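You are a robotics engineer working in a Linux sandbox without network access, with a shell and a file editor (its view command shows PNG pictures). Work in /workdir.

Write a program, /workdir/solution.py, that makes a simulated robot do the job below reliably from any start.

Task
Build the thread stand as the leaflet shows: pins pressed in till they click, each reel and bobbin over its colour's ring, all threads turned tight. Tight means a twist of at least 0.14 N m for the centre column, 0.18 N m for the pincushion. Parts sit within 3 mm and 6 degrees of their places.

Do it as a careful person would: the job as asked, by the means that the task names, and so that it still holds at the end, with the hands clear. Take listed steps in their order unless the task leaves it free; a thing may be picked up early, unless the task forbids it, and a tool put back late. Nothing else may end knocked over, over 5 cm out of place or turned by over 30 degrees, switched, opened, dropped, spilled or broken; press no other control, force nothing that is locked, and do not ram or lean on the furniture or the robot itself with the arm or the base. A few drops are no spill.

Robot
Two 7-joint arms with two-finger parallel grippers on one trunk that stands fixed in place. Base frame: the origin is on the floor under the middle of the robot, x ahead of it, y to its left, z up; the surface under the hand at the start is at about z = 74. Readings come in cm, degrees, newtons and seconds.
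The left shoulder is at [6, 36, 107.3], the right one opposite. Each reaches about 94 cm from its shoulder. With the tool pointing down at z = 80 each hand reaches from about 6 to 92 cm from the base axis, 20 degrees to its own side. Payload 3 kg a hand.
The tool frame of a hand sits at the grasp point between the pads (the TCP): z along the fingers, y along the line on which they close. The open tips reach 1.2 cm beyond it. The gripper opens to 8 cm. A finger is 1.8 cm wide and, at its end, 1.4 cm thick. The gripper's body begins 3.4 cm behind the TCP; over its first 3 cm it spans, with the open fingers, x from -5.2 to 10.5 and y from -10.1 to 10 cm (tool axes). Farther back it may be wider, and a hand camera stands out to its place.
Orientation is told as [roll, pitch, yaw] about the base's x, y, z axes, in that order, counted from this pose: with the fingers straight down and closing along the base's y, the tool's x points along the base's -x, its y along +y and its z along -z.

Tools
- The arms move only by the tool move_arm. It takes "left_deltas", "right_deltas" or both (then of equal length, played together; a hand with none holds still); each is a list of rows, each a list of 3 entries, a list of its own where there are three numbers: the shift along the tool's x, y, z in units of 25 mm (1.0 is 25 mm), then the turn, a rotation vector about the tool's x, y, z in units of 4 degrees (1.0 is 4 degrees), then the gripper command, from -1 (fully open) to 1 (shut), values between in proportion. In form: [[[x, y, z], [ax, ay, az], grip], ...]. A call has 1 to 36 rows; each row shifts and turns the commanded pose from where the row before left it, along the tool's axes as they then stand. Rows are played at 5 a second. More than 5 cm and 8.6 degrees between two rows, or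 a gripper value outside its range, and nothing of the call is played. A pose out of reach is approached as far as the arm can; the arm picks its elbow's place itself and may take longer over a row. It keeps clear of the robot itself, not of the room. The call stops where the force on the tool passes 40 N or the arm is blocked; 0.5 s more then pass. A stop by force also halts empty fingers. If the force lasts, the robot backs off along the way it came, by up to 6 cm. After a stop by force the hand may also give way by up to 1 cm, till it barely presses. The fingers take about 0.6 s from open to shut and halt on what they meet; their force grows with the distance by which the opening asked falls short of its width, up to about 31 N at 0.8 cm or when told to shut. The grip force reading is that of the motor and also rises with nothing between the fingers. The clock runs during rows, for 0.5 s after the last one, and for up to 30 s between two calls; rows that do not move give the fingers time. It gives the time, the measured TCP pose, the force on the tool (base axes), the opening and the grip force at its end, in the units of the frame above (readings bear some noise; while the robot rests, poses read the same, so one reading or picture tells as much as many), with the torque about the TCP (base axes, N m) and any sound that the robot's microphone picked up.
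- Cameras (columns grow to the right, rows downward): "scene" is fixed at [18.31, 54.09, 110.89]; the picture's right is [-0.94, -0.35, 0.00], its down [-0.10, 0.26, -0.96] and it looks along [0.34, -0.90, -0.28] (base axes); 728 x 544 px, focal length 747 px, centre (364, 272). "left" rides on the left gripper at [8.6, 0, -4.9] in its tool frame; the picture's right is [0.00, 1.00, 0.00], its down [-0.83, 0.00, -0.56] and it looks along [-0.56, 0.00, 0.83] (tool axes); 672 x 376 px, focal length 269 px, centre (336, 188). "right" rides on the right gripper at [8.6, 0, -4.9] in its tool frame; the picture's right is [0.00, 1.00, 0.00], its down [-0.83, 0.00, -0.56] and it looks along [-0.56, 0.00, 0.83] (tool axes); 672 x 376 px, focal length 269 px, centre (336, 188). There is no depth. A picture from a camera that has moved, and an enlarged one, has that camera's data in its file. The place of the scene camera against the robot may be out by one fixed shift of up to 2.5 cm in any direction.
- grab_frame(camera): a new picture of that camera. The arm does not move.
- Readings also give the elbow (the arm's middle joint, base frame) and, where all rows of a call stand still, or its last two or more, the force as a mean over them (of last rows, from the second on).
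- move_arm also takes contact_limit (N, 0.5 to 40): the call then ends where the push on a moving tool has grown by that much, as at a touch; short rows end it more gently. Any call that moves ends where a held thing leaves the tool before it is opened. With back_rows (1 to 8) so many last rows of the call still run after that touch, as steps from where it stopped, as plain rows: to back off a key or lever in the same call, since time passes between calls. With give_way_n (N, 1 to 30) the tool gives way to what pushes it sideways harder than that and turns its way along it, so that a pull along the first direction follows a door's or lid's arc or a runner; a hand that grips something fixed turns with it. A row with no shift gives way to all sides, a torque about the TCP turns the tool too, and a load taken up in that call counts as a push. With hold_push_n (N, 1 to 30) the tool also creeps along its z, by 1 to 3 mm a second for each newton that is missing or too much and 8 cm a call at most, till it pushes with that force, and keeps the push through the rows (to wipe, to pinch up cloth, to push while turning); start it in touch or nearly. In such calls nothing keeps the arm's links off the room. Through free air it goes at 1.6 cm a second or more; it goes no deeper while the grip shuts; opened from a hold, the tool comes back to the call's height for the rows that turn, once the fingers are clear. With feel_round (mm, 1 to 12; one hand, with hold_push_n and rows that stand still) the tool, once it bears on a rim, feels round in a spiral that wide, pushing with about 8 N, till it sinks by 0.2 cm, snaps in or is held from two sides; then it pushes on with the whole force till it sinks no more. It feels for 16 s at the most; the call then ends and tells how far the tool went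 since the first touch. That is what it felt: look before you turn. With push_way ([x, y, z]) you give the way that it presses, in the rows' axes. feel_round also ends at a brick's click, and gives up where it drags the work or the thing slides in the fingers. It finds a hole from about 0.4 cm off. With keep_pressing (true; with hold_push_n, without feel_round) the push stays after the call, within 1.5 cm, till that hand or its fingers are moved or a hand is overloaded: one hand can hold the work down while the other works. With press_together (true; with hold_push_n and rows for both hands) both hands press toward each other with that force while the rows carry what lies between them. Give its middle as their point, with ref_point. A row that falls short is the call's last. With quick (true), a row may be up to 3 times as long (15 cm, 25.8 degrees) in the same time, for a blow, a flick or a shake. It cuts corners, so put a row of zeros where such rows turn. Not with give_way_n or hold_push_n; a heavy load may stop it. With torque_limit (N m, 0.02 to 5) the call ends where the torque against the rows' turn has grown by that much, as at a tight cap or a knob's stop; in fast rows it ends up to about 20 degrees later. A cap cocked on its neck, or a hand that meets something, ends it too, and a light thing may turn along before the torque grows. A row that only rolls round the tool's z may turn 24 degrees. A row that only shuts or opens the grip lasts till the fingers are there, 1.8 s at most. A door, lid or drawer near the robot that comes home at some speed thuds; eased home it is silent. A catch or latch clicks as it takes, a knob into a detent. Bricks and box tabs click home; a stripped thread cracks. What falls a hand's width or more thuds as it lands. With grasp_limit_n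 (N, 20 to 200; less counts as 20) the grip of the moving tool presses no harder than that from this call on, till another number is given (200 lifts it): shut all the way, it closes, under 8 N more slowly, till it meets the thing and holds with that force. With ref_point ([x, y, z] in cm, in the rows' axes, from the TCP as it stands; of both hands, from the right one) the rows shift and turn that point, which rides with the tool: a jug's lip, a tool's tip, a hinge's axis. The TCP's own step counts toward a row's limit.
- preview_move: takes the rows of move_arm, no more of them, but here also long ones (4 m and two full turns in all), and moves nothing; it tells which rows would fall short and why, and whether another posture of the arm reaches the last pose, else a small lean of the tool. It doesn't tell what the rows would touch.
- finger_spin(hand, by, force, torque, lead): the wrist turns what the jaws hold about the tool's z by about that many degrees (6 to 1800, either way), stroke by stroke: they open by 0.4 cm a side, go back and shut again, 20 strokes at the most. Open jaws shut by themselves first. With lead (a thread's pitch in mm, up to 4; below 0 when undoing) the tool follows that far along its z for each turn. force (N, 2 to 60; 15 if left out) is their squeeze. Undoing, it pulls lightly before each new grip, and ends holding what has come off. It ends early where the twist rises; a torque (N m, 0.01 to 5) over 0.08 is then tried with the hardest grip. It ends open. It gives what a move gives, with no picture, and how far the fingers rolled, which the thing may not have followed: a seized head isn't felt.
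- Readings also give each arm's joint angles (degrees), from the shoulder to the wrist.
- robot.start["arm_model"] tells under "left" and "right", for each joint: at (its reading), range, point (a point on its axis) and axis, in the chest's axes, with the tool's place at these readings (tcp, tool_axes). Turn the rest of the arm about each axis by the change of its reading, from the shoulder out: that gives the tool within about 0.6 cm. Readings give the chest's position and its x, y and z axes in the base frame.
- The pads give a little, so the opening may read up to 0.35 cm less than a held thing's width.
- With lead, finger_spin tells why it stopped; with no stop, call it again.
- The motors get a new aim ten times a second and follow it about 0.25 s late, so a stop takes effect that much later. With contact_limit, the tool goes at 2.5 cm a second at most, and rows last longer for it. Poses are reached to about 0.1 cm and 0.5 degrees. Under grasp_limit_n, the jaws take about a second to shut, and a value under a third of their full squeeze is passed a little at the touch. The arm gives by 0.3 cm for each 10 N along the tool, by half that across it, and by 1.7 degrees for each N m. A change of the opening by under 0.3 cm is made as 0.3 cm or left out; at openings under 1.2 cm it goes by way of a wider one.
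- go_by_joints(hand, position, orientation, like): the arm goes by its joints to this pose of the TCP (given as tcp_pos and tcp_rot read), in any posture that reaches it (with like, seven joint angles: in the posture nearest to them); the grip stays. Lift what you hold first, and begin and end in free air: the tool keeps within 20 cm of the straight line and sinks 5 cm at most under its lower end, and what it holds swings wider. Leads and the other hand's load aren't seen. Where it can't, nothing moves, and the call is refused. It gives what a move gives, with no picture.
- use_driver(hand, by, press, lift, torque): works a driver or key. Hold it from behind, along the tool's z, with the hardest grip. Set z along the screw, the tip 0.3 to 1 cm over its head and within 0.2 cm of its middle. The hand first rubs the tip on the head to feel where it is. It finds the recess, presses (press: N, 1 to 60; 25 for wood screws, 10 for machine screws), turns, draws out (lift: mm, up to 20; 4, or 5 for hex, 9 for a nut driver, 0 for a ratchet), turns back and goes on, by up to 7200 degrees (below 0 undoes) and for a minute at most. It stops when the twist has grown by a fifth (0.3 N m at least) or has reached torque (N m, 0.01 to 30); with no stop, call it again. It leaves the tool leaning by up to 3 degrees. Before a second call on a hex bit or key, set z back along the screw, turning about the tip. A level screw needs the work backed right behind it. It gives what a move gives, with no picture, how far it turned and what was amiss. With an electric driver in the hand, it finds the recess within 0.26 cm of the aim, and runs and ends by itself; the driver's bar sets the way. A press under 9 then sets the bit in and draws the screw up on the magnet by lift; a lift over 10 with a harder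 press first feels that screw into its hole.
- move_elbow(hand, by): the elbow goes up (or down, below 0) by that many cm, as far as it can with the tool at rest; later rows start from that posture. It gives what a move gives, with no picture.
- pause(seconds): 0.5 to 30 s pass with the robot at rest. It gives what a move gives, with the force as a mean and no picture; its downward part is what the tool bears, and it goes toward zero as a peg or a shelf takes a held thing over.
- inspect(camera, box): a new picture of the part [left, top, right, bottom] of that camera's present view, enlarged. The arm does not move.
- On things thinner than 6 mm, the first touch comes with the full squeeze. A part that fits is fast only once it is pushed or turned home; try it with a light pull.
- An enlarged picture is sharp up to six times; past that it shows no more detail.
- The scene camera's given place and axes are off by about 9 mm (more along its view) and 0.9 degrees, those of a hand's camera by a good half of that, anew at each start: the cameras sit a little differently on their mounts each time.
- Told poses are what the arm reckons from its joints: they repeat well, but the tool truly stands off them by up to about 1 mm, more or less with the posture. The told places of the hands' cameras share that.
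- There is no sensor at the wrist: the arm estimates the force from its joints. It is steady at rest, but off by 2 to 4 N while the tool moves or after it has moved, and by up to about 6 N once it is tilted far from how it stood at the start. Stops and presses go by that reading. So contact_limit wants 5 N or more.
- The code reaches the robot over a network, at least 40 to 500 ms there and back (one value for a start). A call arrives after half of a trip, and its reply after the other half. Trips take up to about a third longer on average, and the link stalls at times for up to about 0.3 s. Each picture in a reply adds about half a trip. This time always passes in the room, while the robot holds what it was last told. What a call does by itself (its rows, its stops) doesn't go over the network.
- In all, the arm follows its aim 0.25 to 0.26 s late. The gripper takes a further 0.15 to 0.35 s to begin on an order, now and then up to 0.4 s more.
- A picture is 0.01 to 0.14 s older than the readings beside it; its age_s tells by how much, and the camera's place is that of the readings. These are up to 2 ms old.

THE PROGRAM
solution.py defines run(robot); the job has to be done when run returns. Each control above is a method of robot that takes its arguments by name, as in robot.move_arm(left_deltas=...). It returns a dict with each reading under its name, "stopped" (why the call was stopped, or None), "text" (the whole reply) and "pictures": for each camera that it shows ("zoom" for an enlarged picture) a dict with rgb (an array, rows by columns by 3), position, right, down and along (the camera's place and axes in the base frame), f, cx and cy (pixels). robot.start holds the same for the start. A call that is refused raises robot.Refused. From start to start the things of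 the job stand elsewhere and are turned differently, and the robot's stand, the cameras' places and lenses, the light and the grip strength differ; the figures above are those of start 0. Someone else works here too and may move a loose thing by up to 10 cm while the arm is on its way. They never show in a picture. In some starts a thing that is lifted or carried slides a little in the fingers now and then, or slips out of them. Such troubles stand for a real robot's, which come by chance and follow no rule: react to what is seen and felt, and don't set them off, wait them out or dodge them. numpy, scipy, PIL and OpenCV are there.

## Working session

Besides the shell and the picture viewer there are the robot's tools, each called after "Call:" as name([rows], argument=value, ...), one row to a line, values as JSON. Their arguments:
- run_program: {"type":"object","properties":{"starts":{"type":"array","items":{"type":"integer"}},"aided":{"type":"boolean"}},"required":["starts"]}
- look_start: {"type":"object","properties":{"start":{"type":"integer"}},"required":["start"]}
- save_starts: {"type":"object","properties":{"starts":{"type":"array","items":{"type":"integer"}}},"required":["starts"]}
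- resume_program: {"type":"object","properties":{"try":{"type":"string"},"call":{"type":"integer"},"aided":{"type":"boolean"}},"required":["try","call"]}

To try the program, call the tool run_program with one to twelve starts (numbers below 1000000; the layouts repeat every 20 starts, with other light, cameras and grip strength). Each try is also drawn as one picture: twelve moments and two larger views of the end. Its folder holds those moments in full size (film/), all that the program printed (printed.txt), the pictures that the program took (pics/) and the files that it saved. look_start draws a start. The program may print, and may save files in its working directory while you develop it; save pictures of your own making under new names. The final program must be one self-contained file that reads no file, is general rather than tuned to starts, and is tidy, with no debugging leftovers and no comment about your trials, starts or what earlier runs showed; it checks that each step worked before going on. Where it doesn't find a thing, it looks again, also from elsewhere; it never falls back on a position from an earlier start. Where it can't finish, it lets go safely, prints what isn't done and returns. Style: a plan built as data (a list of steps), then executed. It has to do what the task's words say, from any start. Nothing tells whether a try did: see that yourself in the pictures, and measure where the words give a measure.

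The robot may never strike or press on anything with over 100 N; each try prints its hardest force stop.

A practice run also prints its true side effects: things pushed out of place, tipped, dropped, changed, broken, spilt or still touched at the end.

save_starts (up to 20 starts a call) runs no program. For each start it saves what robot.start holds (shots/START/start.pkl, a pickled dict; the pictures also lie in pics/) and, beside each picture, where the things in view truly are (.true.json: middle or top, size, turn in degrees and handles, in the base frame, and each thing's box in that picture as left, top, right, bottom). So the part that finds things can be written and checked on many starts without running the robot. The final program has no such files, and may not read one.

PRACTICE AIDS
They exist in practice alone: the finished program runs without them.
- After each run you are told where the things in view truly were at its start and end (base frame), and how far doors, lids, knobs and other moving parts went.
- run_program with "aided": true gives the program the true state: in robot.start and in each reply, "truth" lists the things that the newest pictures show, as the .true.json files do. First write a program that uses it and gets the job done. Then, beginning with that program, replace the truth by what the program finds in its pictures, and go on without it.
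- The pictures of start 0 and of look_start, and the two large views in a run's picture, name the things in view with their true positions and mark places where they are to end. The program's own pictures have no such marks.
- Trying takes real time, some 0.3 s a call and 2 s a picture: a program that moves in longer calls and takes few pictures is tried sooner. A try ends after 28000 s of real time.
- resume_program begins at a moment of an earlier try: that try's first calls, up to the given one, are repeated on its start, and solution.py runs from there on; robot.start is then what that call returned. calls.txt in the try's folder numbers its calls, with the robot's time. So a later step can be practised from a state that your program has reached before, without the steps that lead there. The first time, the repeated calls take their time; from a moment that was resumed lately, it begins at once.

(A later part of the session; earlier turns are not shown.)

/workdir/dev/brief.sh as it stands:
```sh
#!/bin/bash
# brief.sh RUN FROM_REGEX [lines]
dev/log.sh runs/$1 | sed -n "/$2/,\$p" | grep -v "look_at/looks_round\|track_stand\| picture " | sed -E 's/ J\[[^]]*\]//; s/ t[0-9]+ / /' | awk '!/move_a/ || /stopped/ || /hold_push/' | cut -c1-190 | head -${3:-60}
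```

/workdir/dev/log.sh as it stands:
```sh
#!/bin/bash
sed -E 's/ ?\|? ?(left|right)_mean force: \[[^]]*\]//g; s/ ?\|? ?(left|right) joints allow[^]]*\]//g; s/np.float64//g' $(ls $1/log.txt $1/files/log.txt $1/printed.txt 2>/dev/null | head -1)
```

View /workdir/pics/a.png

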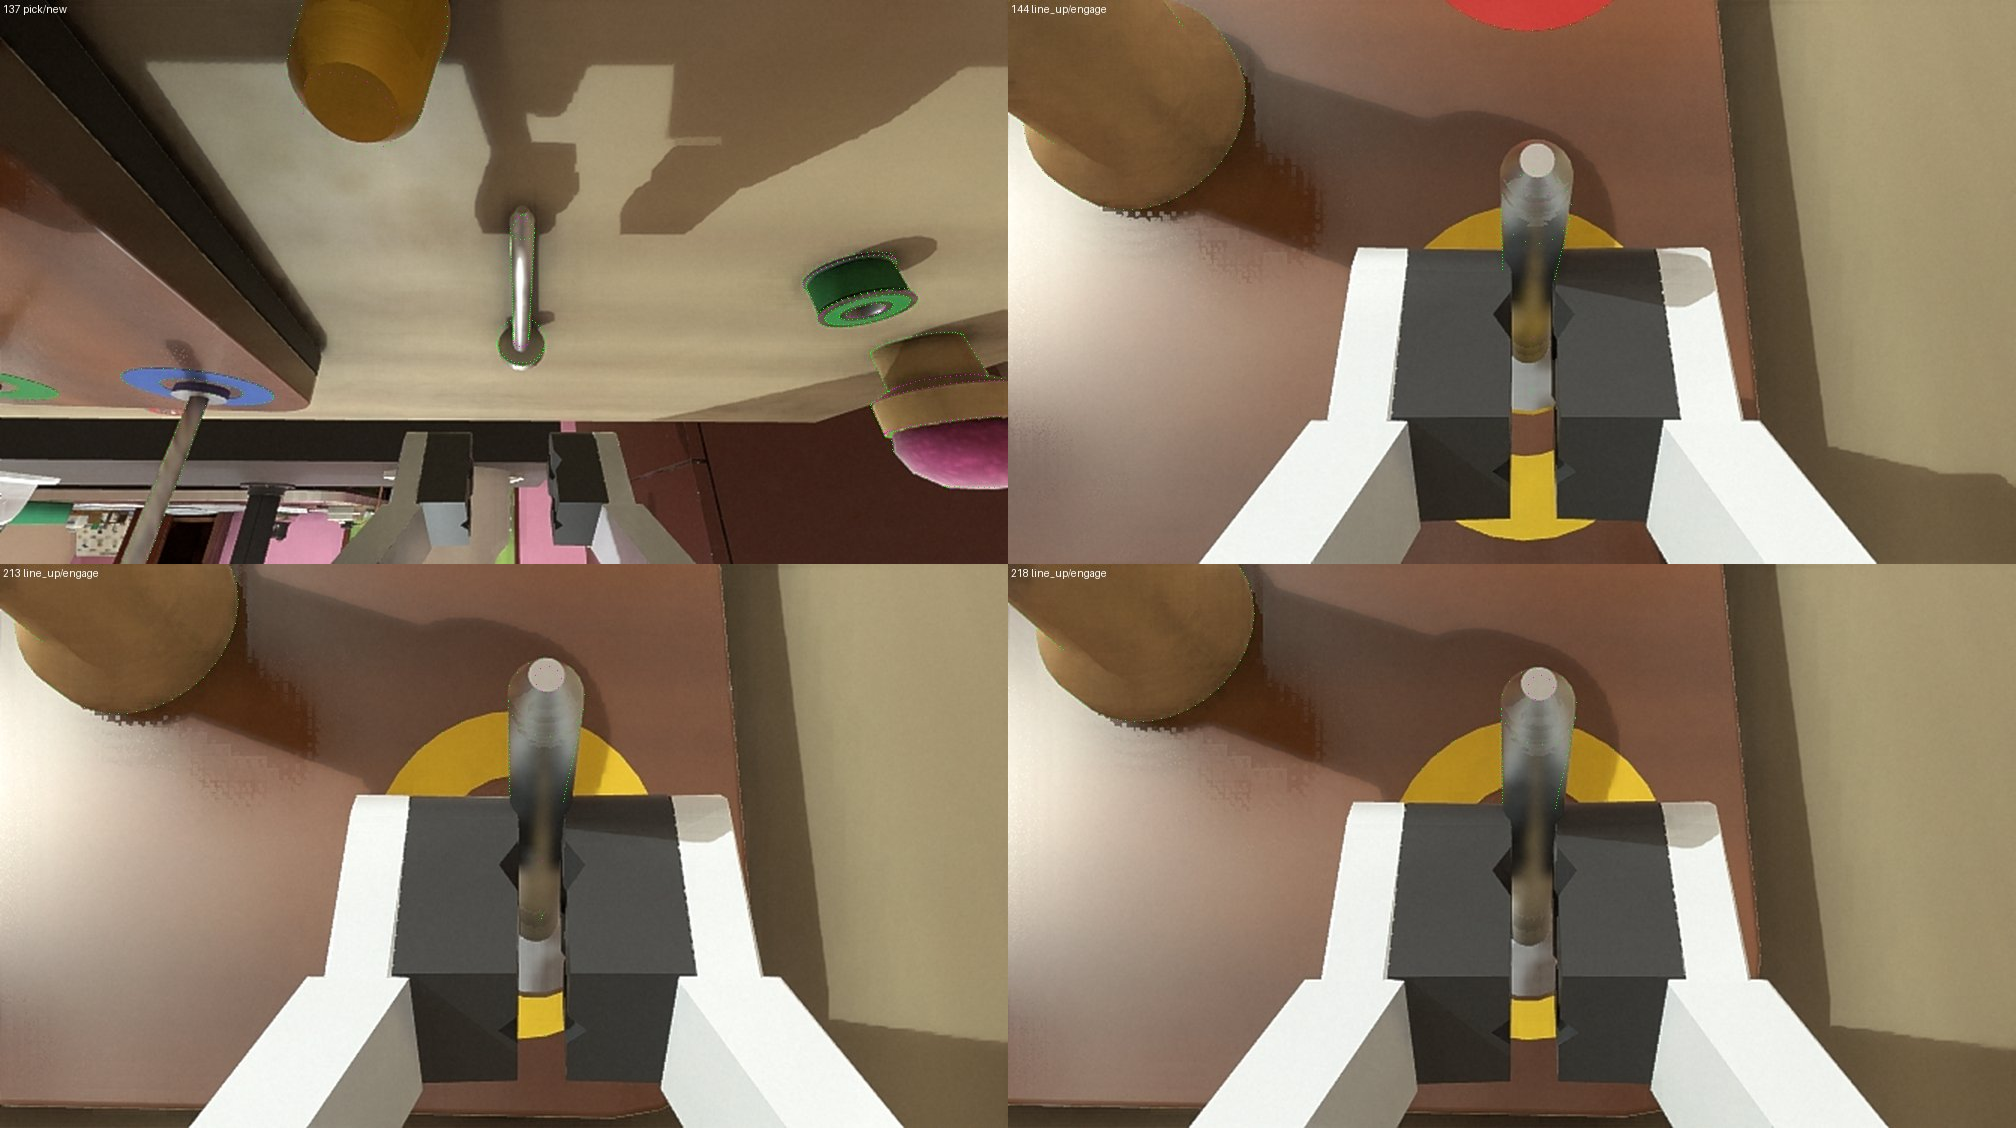

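```bash
cd /workdir && dev/brief.sh 024_start54 'FORCED DROP of centre' 200 | grep -v "move_a" | cut -c1-150 | head -92
```

```text
## FORCED DROP of centre column after row 10 of 10 at [82.07 -37.25 76.65]
!! the centre column slipped out of the fingers
=== centre column call 43 wall 207
   seek centre column True [82.94 -42.32 75.55] ax[-0.13 0.99 -0.00] [0.72 1.00 3.00] (5s)
   refit centre column True [82.92 -42.33 75.57] ax[-0.12 0.99 0.00] [0.77 0.98 2.00] 
   next_move centre column right cost 2.2 yaw 97 tilt -0 roll 0 RELAY [83.07 -42.26 75.58] ax[-0.17 0.98 0.00] (7s)
   refit centre column True [82.93 -42.30 75.57] ax[-0.13 0.99 0.00] [0.76 0.99 1.00] 
   pick centre column held [4.27 0.00 0.07] ax[-1.00 -0.00 -0.00] (8s)
=== centre column call 64 wall 242
   next_move centre column right cost 4.3 yaw 100 tilt 45 roll 0 RELAY [80.70 -37.24 74.00] ax[0.00 0.00 1.00] 
   refit centre column True [83.82 -42.20 75.61] ax[-0.17 0.99 0.00] [0.91 1.00 0.91] 
!! the centre column lies otherwise than the grip was planned for
=== centre column call 66 wall 247
   next_move centre column right cost 2.2 yaw -80 tilt 0 roll 0 RELAY [83.07 -42.26 75.58] ax[-0.17 0.98 0.00] (9s)
   refit centre column True [83.84 -42.18 75.61] ax[-0.17 0.99 0.00] [0.71 1.00 1.00] 
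   pick centre column held [-5.77 0.00 -0.03] ax[1.00 -0.00 0.00] (9s)
=== centre column call 74 wall 268
   next_move centre column right cost 4.4 yaw 100 tilt 45 roll 0 RELAY [82.18 -37.24 74.00] ax[0.00 0.00 1.00] 
   refit centre column True [83.77 -42.30 75.70] ax[-0.17 0.99 0.00] [0.89 1.00 0.91] 
!! the centre column lies otherwise than the grip was planned for
=== centre column call 76 wall 274
   next_move centre column right cost 2.2 yaw -80 tilt 0 roll 0 RELAY [83.07 -42.26 75.58] ax[-0.17 0.98 0.00] (9s)
   refit centre column True [83.74 -42.16 75.70] ax[-0.17 0.99 0.00] [0.66 1.00 1.00] 
   pick centre column held [-5.74 -0.00 -0.00] ax[1.00 0.00 0.00] (9s)
=== centre column call 84 wall 297
   next_move centre column right cost 4.5 yaw 100 tilt 45 roll 0 RELAY [82.18 -37.24 74.00] ax[0.00 0.00 1.00] 
   refit centre column True [83.26 -42.47 75.71] ax[-0.18 0.98 0.00] [0.87 1.00 0.91] 
   pick centre column held [3.61 -0.00 4.60] ax[-0.71 -0.00 -0.71] (7s)
   92 r move_e {'by': 30} [81.97 -37.97 81.00] [0.0 -44.8 80.2] F[2 2 -0] w2.32 right hand out of reach, approached as far as the arm can: row 1
   measure_load [3.32 -0.00 4.88] ax[-0.71 -0.00 -0.71] [0.56 1.00 0.44] 
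   lower True above -0.10 lead 0.00 gap -0.10 foot [-0.05 0.03] load [3.32 -0.00 4.88] 
=== centre column call 97 wall 318
   next_move centre column right cost 1.5 yaw 0 tilt 0 roll 0 direct 
   refit centre column True [82.09 -37.44 74.00] ax[0.00 0.00 1.00] [0.71 1.00 1.00] 
   pick centre column held [0.01 0.00 8.05] ax[-0.00 0.00 -1.00] (6s)
   measure_load [0.08 -0.00 8.05] ax[-0.00 0.00 -1.00] [0.77 1.00 0.84] 
   lower True above 0.52 lead 1.40 gap 0.00 foot [-0.04 -0.03] load [0.08 -0.00 8.05] 
  108 r finger {'by': 720.0, 'force': 20, 'torque': 0.25, 'lead': 1.25} [68.21 -26.94 84.55] [-0.2 -0.9 -5.2] F[-1 -0 -1] w4.80 fingers rolled: 720.0 
  109 r finger {'by': 720.0, 'force': 20, 'torque': 0.25, 'lead': 1.25} [68.17 -26.93 84.35] [-0.9 -0.9 -4.9] F[0 -1 -0] w4.81 fingers rolled: 720.0 |
  110 r finger {'by': 720.0, 'force': 20, 'torque': 0.25, 'lead': 1.25} [68.18 -26.92 84.37] [-0.5 -0.9 -20.1] F[-1 -1 -0] w4.81 fingers rolled: 2.0 |
=== pin for the green ring call 111 wall 395
   next_move pin for the green ring right cost 1.9 yaw 80 tilt 0 roll 0 direct 
   refit pin for the green ring True [74.48 -11.33 74.60] ax[0.00 -0.00 1.00] [0.72 1.00 1.00] 
   pick pin for the green ring held [-0.02 0.00 6.63] ax[0.00 -0.00 -1.00] (7s)
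   measure_load [-0.01 -0.01 6.63] ax[0.00 -0.00 -1.00] [0.62 1.00 0.81] 
   lower False above 0.68 lead 1.00 gap 0.00 foot [0.00 -0.00] load [-0.01 -0.01 6.63] 
   measure_load [0.20 0.01 6.36] ax[0.00 -0.00 -1.00] [0.62 1.00 0.85] 
   lower False above 1.32 lead 1.00 gap 0.00 foot [0.00 -0.08] load [0.20 0.01 6.36] 
   lower False above 1.33 lead 1.00 gap 0.00 foot [-0.02 -0.02] load [0.20 0.01 6.36] 
   lower False above 1.33 lead 1.00 gap 0.00 foot [0.17 -0.03] load [0.20 0.01 6.36] 
   lower False above 1.32 lead 1.00 gap 0.00 foot [-0.05 0.10] load [0.20 0.01 6.36] 
   lower False above 1.32 lead 1.00 gap 0.00 foot [0.12 0.06] load [0.20 0.01 6.36] 
   lower False above 0.80 lead 1.00 gap 0.00 foot [-0.13 -0.09] load [0.20 0.01 6.36] 
   measure_load [0.37 -0.00 6.21] ax[0.00 -0.00 -1.00] [0.58 1.00 0.88] 
   measure_load [0.37 -0.02 6.21] ax[0.00 -0.00 -1.00] [0.57 1.00 0.87] 
   lower False above 1.45 lead 1.00 gap 0.00 foot [0.16 -0.08] load [0.37 -0.02 6.21] 
   lower False above 1.43 lead 1.00 gap 0.00 foot [0.15 0.11] load [0.37 -0.02 6.21] 
   lower False above 1.42 lead 1.00 gap 0.00 foot [-0.06 -0.17] load [0.37 -0.02 6.21] 
   lower False above 1.42 lead 1.00 gap 0.00 foot [0.33 -0.04] load [0.37 -0.02 6.21] 
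   lower False above 1.41 lead 1.00 gap 0.00 foot [0.30 0.04] load [0.37 -0.02 6.21] 
   lower False above 1.40 lead 1.00 gap 0.00 foot [0.03 0.23] load [0.37 -0.02 6.21] 
   lower False above 1.40 lead 1.00 gap 0.00 foot [-0.23 -0.21] load [0.37 -0.02 6.21] 
   lower False above 1.38 lead 1.00 gap 0.00 foot [0.30 -0.20] load [0.37 -0.02 6.21] 
!! the pin for the green ring doesn't go in
=== pin for the green ring call 175 wall 490
   measure_load [0.04 0.02 6.64] ax[0.00 -0.00 -1.00] [0.59 1.00 0.82] 
   lower True above 0.41 lead 1.00 gap 0.00 foot [0.00 -0.00] load [0.04 0.02 6.64] 
=== pin for the blue ring call 183 wall 504
   next_move pin for the blue ring right cost 1.9 yaw -50 tilt 0 roll 0 direct 
  186 r go_by_ {'position': [50.04494295808286, -16.9100891034794, 107.29], 'orientation': [0, 0, 23.421868240634254], 'like': [23.421868240634254, -1
   refit pin for the blue ring True [74.45 -6.28 74.60] ax[0.00 0.00 1.00] [0.67 1.00 1.00] 
   pick pin for the blue ring held [0.01 0.00 6.58] ax[-0.00 -0.01 -1.00] (11s)
## FORCED DROP of pin for the blue ring after row 10 of 19 at [74.24 -16.68 84.44]
!! the pin for the blue ring slipped out of the fingers
=== pin for the blue ring call 195 wall 519
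   seek pin for the blue ring True [74.16 -16.59 76.48] ax[-0.10 -1.00 -0.00] [0.47 0.79 3.00] (16s)
   refit pin for the blue ring True [74.16 -16.58 76.58] ax[-0.09 -1.00 -0.01] [0.56 0.57 2.00] 
   seek pin for the blue ring True [74.17 -16.58 76.53] ax[-0.09 -1.00 -0.00] [0.51 0.66 5.95] (22s)
   refit pin for the blue ring True [74.19 -16.57 76.52] ax[-0.09 -1.00 -0.02] [0.57 0.58 2.00] 
   seek pin for the blue ring True [74.18 -16.58 76.50] ax[-0.10 -1.00 -0.00] [0.51 0.66 8.94] (37s)
   refit pin for the blue ring True [74.18 -16.59 76.54] ax[-0.09 -1.00 -0.01] [0.57 0.58 2.00] 
   next_move PINCH pin for the blue ring right cost 7.8 yaw 175 tilt -0 roll 1 RELAY [66.55 -12.63 74.77] ax[-0.17 0.98 0.00] (19s)
   refit pin for the blue ring True [74.09 -16.89 76.54] ax[-0.10 -1.00 -0.01] [0.54 0.63 1.00] 
   pick pin for the blue ring held [0.01 -1.13 1.59] ax[-0.00 1.00 -0.00] (11s)
=== pin for the blue ring call 228 wall 677
   next_move pin for the blue ring left cost 13.5 yaw -80 tilt -25 roll 0 RELAY [66.25 -20.03 75.20] ax[0.00 0.00 1.00] (8s)
   refit pin for the blue ring True [66.59 -12.37 74.84] ax[-0.19 0.98 -0.00] [0.68 0.49 1.00] 
!! the pin for the blue ring lies otherwise than the grip was planned for
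=== pin for the blue ring call 231 wall 693
   next_move pin for the blue ring right cost 2.0 yaw 101 tilt 0 roll 0 RELAY [60.62 -18.60 74.77] ax[-0.17 0.98 0.00] (19s)
   refit pin for the blue ring True [66.62 -12.60 74.84] ax[-0.18 0.98 -0.00] [0.64 0.52 1.00] 
   pick pin for the blue ring held [4.44 -0.00 0.61] ax[-1.00 -0.00 -0.00] (13s)
```

```bash
cd /workdir && ls && wc -l src/*.py && cat build.sh && cat src/10_shapes.py
```

```text
build.sh
dev
montage.py
old
pics
runs
shots
solution.py
src
start0
   364 src/10_shapes.py
   293 src/20_vision.py
   274 src/30_arm.py
   233 src/40_bench.py
   220 src/50_planner.py
   515 src/60_job.py
  1899 total
#!/bin/bash
# ./build.sh [dev|final]
cd /workdir
python - <<'PY'
import glob, ast
s = "\n\n\n".join(open(f).read().strip("\n") for f in sorted(glob.glob("src/[0-9]*.py"))) + "\n"
ast.parse(s); open("dev/sol.py", "w").write(s)
PY
[ "$1" = dev ] && cat dev/sol.py dev/tail.py > solution.py
[ "$1" = final ] && cp dev/sol.py solution.py
exit 0
"""Builds the thread stand: column, pins, reels, bobbins, thimble, dish and pincushion.

Lengths are in cm and angles in degrees. Every part is found by fitting its known shape to the
pictures of a hand camera, which is first calibrated on the rings of the stand's base. Grips and
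paths are planned against what was found. PLAN, near the end, lists the leaflet's steps.
"""
from collections import namedtuple
from dataclasses import dataclass, replace
from itertools import chain, product

import cv2
import numpy as np
from scipy.ndimage import map_coordinates
from scipy.optimize import least_squares
from scipy.spatial import Delaunay, cKDTree
from scipy.spatial.transform import Rotation

TABLE = 74.0
UP = np.array([0.0, 0.0, 1.0])
LEVEL = np.array([1.0, 1.0, 0.0])


class Trouble(Exception):
    """Something did not work out as planned; it may be worth another try."""


class Slipped(Trouble):
    """A part is no longer between the fingers; it is given as it was last held."""

    def __init__(self, part):
        super().__init__(f"the {part.name} slipped out of the fingers")
        self.part = part


# ---------------------------------------------------------------- geometry

def length(vector):
    return np.linalg.norm(vector, axis=-1)


def unit(vector):
    return vector / (length(vector)[..., None] + 1e-12)


def dot(first, second):
    return (first * second).sum(-1)


def spin(rotation_vector):
    return Rotation.from_rotvec(np.radians(rotation_vector)).as_matrix()


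def spin_of(rotation):
    return np.degrees(Rotation.from_matrix(np.array(rotation)).as_rotvec())


def turn(axis, degrees):
    """The rotation (or a stack of them) about the x, y or z axis."""
    return spin(np.asarray(degrees, float)[..., None] * np.eye(3)["xyz".index(axis)])


def angle_between(first, second):
    return np.degrees(np.arccos(np.clip(dot(unit(first), unit(second)), -1, 1)))


def angle_about(axis, first, second):
    return np.degrees(np.arctan2(dot(axis, np.cross(first, second)), dot(first, second)))


def bearing(vector):
    return np.degrees(np.arctan2(vector[..., 1], vector[..., 0]))


def wrapped(degrees, middle=0):
    return (degrees - middle + 180) % 360 - 180 + middle


def ramp(value, low, high):
    return np.clip((value - low) / (high - low), 0, 1)


def spread(low, high, spacing):
    return np.linspace(low, high, int(np.ceil((high - low) / spacing)) + 1)


def lattice(*axes):
    return np.stack(np.meshgrid(*axes, indexing="ij"), -1).reshape(-1, len(axes))


def circle(radius, height, count):
    angles = (np.arange(count) + 0.5) * 2 * np.pi / count
    return np.stack([radius * np.cos(angles), radius * np.sin(angles), np.full(count, float(height))], 1)


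def box_skin(box, spacing):
    """Points on the sides and the top of a box, given as its ranges in x, y and z."""
    points = lattice(*(spread(low, high, spacing) for low, high in box))
    low, high = np.array(box).T
    return points[np.isclose(points, high).any(1) | np.isclose(points[:, :2], low[:2]).any(1)]


class Pose:
    """A place with an orientation, or a whole array of them."""

    def __init__(self, origin=(0, 0, 0), frame=np.eye(3)):
        origin, frame = np.asarray(origin, float), np.asarray(frame, float)
        count = np.broadcast_shapes(origin.shape[:-1], frame.shape[:-2])
        self.origin, self.frame = np.broadcast_to(origin, count + (3,)), np.broadcast_to(frame, count + (3, 3))
        self.axis, self.height = self.frame[..., 2], self.origin[..., 2]

    def __len__(self):
        return len(self.origin)

    def __getitem__(self, index):
        return Pose(self.origin[index], self.frame[index])

    def __matmul__(self, other):
        return Pose(self.at(other.origin), self.frame @ other.frame)

    def at(self, local):
        return self.origin + np.einsum("...ij,...j->...i", self.frame, local)

    def inverse(self):
        back = self.frame.swapaxes(-1, -2)
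        return Pose(-np.einsum("...ij,...j->...i", back, self.origin), back)

    def shifted(self, by):
        return Pose(self.origin + by, self.frame)

    def raised(self, by):
        return self.shifted(np.asarray(by)[..., None] * UP)

    def turned(self, rotation, about):
        return Pose(about, rotation) @ self.shifted(-about)


def standing(pose):
    return pose.axis[..., 2] > 0.95


def joined(poses):
    poses = list(poses)
    return Pose(np.concatenate([pose.origin.reshape(-1, 3) for pose in poses]),
                np.concatenate([pose.frame.reshape(-1, 3, 3) for pose in poses]))


# ---------------------------------------------------------------- shapes

# What a camera sees of a shape: points on its edges, and spots on faces of a known colour.
Marks = namedtuple("Marks", "points tangents weights spots colours")


class Solid:
    """A shape that is known by points on its surface, about that spacing apart."""

    def __init__(self, skin, spacing):
        self.skin, self.spacing = skin, spacing
        self.middle = (skin.min(0) + skin.max(0)) / 2
        self.size = length(skin - self.middle).max()


class Turned(Solid):
    """A solid of revolution about z, standing on z = 0.

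    The outline runs up the outside as (radius, height, whether the face that follows has the colour).
    """

    def __init__(self, colour, outline, reversible=False):
        self.colour, self.reversible = colour, reversible
        self.corners, self.painted = np.array(outline, float)[:, :2], np.array(outline)[:, 2] > 0
        self.radius, self.height = self.corners.max(0)
        self.hub_height = self.corners[self.corners[:, 0] < 1, 1].max()
        sides = np.roll(self.corners, -1, 0) - self.corners
        self.normals = unit(sides[:, ::-1] * [1, -1])
        section = np.zeros((int(self.height * 50) + 4, int(self.radius * 50) + 4), np.uint8)
        cv2.fillPoly(section, [np.round(self.corners * 50 + [0, 1]).astype(np.int32)], 1)
        self.section, self.known = cv2.erode(section, np.ones((3, 3), np.uint8)), {}
        skin = np.vstack([circle(r, z, 4 * int(r * 3) + 4) for start, side in zip(self.corners, sides)
                          for r, z in start + np.outer(spread(0, length(side), 0.5), unit(side))])
        super().__init__(skin[np.unique(np.round(skin / 0.25), axis=0, return_index=True)[1]], 0.55)
        self.middle = self.height / 2 * UP

    def hides(self, points, eye):
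        """Whether the solid itself stands between its points and the eye."""
        rays = points[:, None] + unit(eye - points)[:, None] * np.arange(0.08, 2 * self.size, 0.06)[:, None]
        rows = np.clip(np.round(rays[..., 2] * 50 + 1), 0, len(self.section) - 1)
        columns = np.clip(np.round(length(rays[..., :2]) * 50), 0, self.section.shape[1] - 1)
        return self.section[rows.astype(int), columns.astype(int)].any(1)

    def facing(self, face, points, eye):
        return dot(self.normals[face, 0] * unit(points * LEVEL) + self.normals[face, 1] * UP, unit(eye - points))

    def edges(self, eye, spacing):
        """Rims and side lines as seen from an eye in the x-z plane, each as points, tangents and weights."""
        for face, (start, end) in enumerate(zip(self.corners, np.roll(self.corners, -1, 0))):
            if start[0] > 0:
                rim = circle(*start, int(2 * np.pi * start[0] / spacing) + 6)
                before, after = self.facing(face - 1, rim, eye) > 0, self.facing(face, rim, eye) > 0
                crease = 0.4 * (self.normals[face - 1] @ self.normals[face] < 0.75)
                inner = 1.0 if self.painted[face - 1] != self.painted[face] else crease
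                yield rim, unit(np.cross(UP, rim)), np.where(before != after, 1.0, (before & after) * inner)
            outward, upward = self.normals[face]
            grazing = (start[0] * outward - upward * (eye[2] - start[1])) / (outward * eye[0] + 1e-9)
            count = int(length(end - start) / spacing + 0.5)
            if abs(grazing) < 1 and start[0] + end[0] > 0 and count:
                stations = start + np.outer((np.arange(count) + 0.5) / count, end - start)
                for sign in (1, -1):
                    plane = np.array([[grazing, sign * np.sqrt(1 - grazing ** 2), 0], UP])
                    yield stations @ plane, np.tile(unit((end - start) @ plane), (count, 1)), np.ones(count)

    def spots(self, eye):
        """A dozen points, spread evenly over what the eye sees of the coloured faces."""
        places, areas = [np.zeros((0, 3))], [np.zeros(0)]
        for face in np.flatnonzero(self.painted):
            start, end = self.corners[face], self.corners[(face + 1) % len(self.corners)]
            count = int(length(end - start) / 0.6) + 1
            for station in start + np.outer((np.arange(count) + 0.5) / count, end - start):
                places.append(circle(*station, 23))
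                cosine = self.facing(face, places[-1], eye)
                areas.append(station[0] * length(end - start) / count * cosine * (cosine > 0.3))
        places = np.vstack(places)
        total = np.cumsum(np.concatenate(areas) * ~self.hides(places, eye))
        return places[np.searchsorted(total, (np.arange(12) + 0.5) / 12 * total[-1])] if total.any() else places[:0]

    def marks_from(self, eye, spacing):
        points, tangents, weights = map(np.concatenate, zip(*self.edges(eye, spacing)))
        keep = np.flatnonzero(weights)
        keep, spots = keep[~self.hides(points[keep], eye)], self.spots(eye)
        return Marks(points[keep], tangents[keep], weights[keep], spots, np.full(len(spots), self.colour, object))

    def marks(self, pose, eye, spacing):
        """The marks that the eye sees at this pose, in the pose's own axes."""
        eye = pose.inverse().at(eye)
        back = turn("z", -bearing(eye))
        marks = self.marks_from(back @ eye, spacing)
        return marks._replace(points=marks.points @ back, tangents=marks.tangents @ back, spots=marks.spots @ back)

    def grouped_marks(self, poses, eye):
        """For many poses: (indices, frames, marks) for each group that is seen from about the same side."""
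        eyes = poses.inverse().at(eye) - self.middle
        frames = poses.frame @ turn("z", bearing(eyes))
        codes = (np.minimum(angle_between(eyes, UP), 179) // 7.5
                 + 100 * np.round(2 * np.log2(np.maximum(length(eyes), 2 * self.size)))).astype(int)
        for code in np.unique(codes):
            if code not in self.known:
                offset = turn("y", (code % 100 + 0.5) * 7.5) @ UP * 2 ** (code // 100 / 2)
                self.known[code] = self.marks_from(self.middle + offset, max(0.2, 0.18 * np.sqrt(self.radius * self.size)))
            members = np.flatnonzero(codes == code)
            yield members, frames[members], self.known[code]


class Board(Solid):
    """A shape that is found by the flat pattern on its face."""

    def __init__(self, strokes, spots, skin, spacing):
        super().__init__(skin, spacing)
        points = np.vstack([stroke[1:-1] for stroke in strokes])
        tangents = np.vstack([unit(stroke[2:] - stroke[:-2]) for stroke in strokes])
        places, colours = zip(*spots)
        self.pattern = Marks(points, tangents, np.ones(len(points)), np.array(places, float), np.array(colours, object))

    def marks(self, pose, eye, spacing):
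        return self.pattern

    def grouped_marks(self, poses, eye):
        yield np.arange(len(poses)), poses.frame, self.pattern


def line(start, end, spacing):
    return np.linspace(start, end, int(length(np.subtract(end, start)) / spacing) + 3)


def loop(centre, radius, count):
    return (np.array(centre) + circle(radius, 0, count))[np.arange(-1, count + 1) % count]


def reel_shape(colour):
    return Turned(colour, [(0.43, 0, 0), (0.87, 0, 1), (1.36, 0, 0), (1.6, 0, 0), (1.6, 0.3, 0), (1.54, 0.3, 1),
                           (1.54, 3.9, 0), (1.6, 3.9, 0), (1.6, 4.2, 0), (1.36, 4.2, 1), (0.87, 4.2, 0), (0.43, 4.2, 0)],
                  reversible=True)


def bobbin_shape(colour):
    return Turned(colour, [(0.41, 0, 0), (0.57, 0, 1), (0.9, 0, 0), (1.05, 0, 0), (1.05, 0.08, 0), (0.98, 0.08, 1),
                           (0.98, 1.1, 0), (1.05, 1.1, 0), (1.05, 1.18, 0), (0.9, 1.18, 1), (0.57, 1.18, 0), (0.41, 1.18, 0)],
                  reversible=True)


COLUMN = Turned("wood", [(0, 1, 0), (0.45, 1, 0), (0.45, 0, 1), (1.6, 0, 1), (1.6, 0.8, 1), (1.2, 1.5, 1), (1.2, 7, 1),
                         (1.6, 7.7, 1), (1.6, 8.5, 1), (0.4, 8.5, 0), (0.4, 10.05, 0), (0.3, 10.2, 0), (0, 10.2, 0)])
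PIN = Turned("grey", [(0, 0, 0), (0.2, 0, 0), (0.25, 0.06, 0), (0.25, 1, 0), (0.8, 1, 0), (0.8, 1.3, 1),
                      (0.25, 1.3, 1), (0.25, 7.2, 0), (0.08, 7.6, 0), (0, 7.6, 0)])
THIMBLE = Turned("brass", [(0, 2, 0), (0.6, 1.8, 0), (0.76, 0, 1), (0.9, 0, 1), (0.9, 0.2, 1), (0.73, 1.85, 1),
                           (0.5, 2.2, 1), (0, 2.2, 0)])
DISH = Turned("walnut", [(0.46, 0, 1), (4.4, 0, 1), (4.8, 0.45, 1), (4.8, 1.8, 1), (4.4, 1.8, 1), (4.4, 0.8, 1),
                         (4.0, 0.5, 1), (0.46, 0.5, 0)])
CUSHION = Turned("pink", [(0, 1, 0), (0.45, 1, 0), (0.45, 0, 0), (1.4, 0, 0), (1.4, 1.6, 0), (2.1, 2, 0), (2.1, 3.1, 0),
                          (1.9, 3.1, 1), (2.05, 3.7, 1), (1.8, 4.4, 1), (1.15, 4.9, 1), (0, 5, 0)])
STUD = Turned(None, [(0, 0, 0), (0.4, 0, 0), (0.4, 1.25, 0), (0.3, 1.4, 0), (0, 1.4, 0)])
PEG = Turned("wood", [(0, 0, 1), (0.58, 0, 1), (0.58, 1.1, 1), (0.4, 1.5, 1), (0, 1.5, 0)])

# Places on the base and on the pin rack, in their own frames, whose origins lie on the table.
DECK = 2.2
RINGS = {"green": (6.2, -3.6), "blue": (6.2, 3.6), "yellow": (-6.2, 3.6), "red": (-6.2, -3.6)}
CENTRE, PEG_PLACE = (0, 0), (0, -4.7)
RACK_TOP = 1.6
RACK_HOLES = [(0, y) for y in (-7.5, -2.5, 2.5, 7.5)]
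PIN_FOOT = 1.0


def base_shape():
    strokes = [loop((*place, DECK), radius, count) for place in RINGS.values() for radius, count in ((2.15, 41), (1.19, 23))]
    spots = [(spot + (*place, 0), colour) for colour, place in RINGS.items() for spot in circle(1.7, DECK, 4)]
    skin = box_skin(((-9.5, 9.5), (-6.6, 6.6), (0, DECK)), 0.8)
    return Board(strokes, spots, skin[length(np.maximum(np.abs(skin[:, :2]) - [7.3, 4.4], 0)) < 2.5], 0.8)


def rack_shape():
    strokes = [loop((*hole, RACK_TOP + 0.3), 0.8, 11) for hole in RACK_HOLES]
    strokes += [line((x, -9.4, RACK_TOP), (x, 9.4, RACK_TOP), 0.8) for x in (-1.5, 1.5)]
    strokes += [line((-1.4, y, RACK_TOP), (1.4, y, RACK_TOP), 0.4) for y in (-9.5, 9.5)]
    spots = [((x, y, RACK_TOP), "wood") for x in (-0.9, 0.9) for y in (-9, -5, 0, 5, 9)]
    return Board(strokes, spots, box_skin(((-1.5, 1.5), (-9.5, 9.5), (0, RACK_TOP)), 0.8), 0.8)


def leaflet_shape():
    """The leaning leaflet; its origin is under the middle of its lower edge, and x points behind it."""
    def at(across, up):
        return np.array([up * np.sin(np.radians(30)), across, up * np.cos(np.radians(30))])

    strokes = [line(at(-20.5, up), at(20.5, up), 1.2) for up in (0.8, 1.6, 10.3, 19)]
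    strokes += [line(at(across, 1.6), at(across, 20), 0.8) for across in (-21, -20, 0, 20, 21)]
    strokes += [line(at(across, 2.5), at(across, 8.2), 0.5) for across in (-14.8, -5)]
    spots = [(at(across, up), "grey") for across in (-18, -2, 2, 18) for up in (2.5, 7)]
    spots += [(at(across, 5.3), "walnut") for across in (-14, -13, -7, -6)]
    return Board(strokes, spots, np.array([at(*place) for place in lattice(spread(-21, 21, 1), spread(0, 30.5, 1))]), 1)


BASE, RACK, LEAFLET = base_shape(), rack_shape(), leaflet_shape()

# The next job on the bench begins beyond the rack's left end: flat things first, then tall ones.
NEXT_JOB = Solid(np.vstack([box_skin(((-18, 6), (17.5, 28), (0, 2.6)), 1.5), box_skin(((-18, 8), (28, 45), (0, 16)), 1.5),
                            box_skin(((24, 40), (18, 45), (0, 27)), 1.5)]), 1.5)


@dataclass(frozen=True, eq=False)
class Thing:
    """A shape at a pose; the pose is None while the thing's whereabouts are unknown."""
    name: str
    shape: Solid
    pose: Pose = None

    @property
    def centre(self):
        return self.pose.at(self.shape.middle)

    @property
    def skin(self):
        return self.pose.at(self.shape.skin)

    def posed(self, pose):
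        return replace(self, pose=pose)
```

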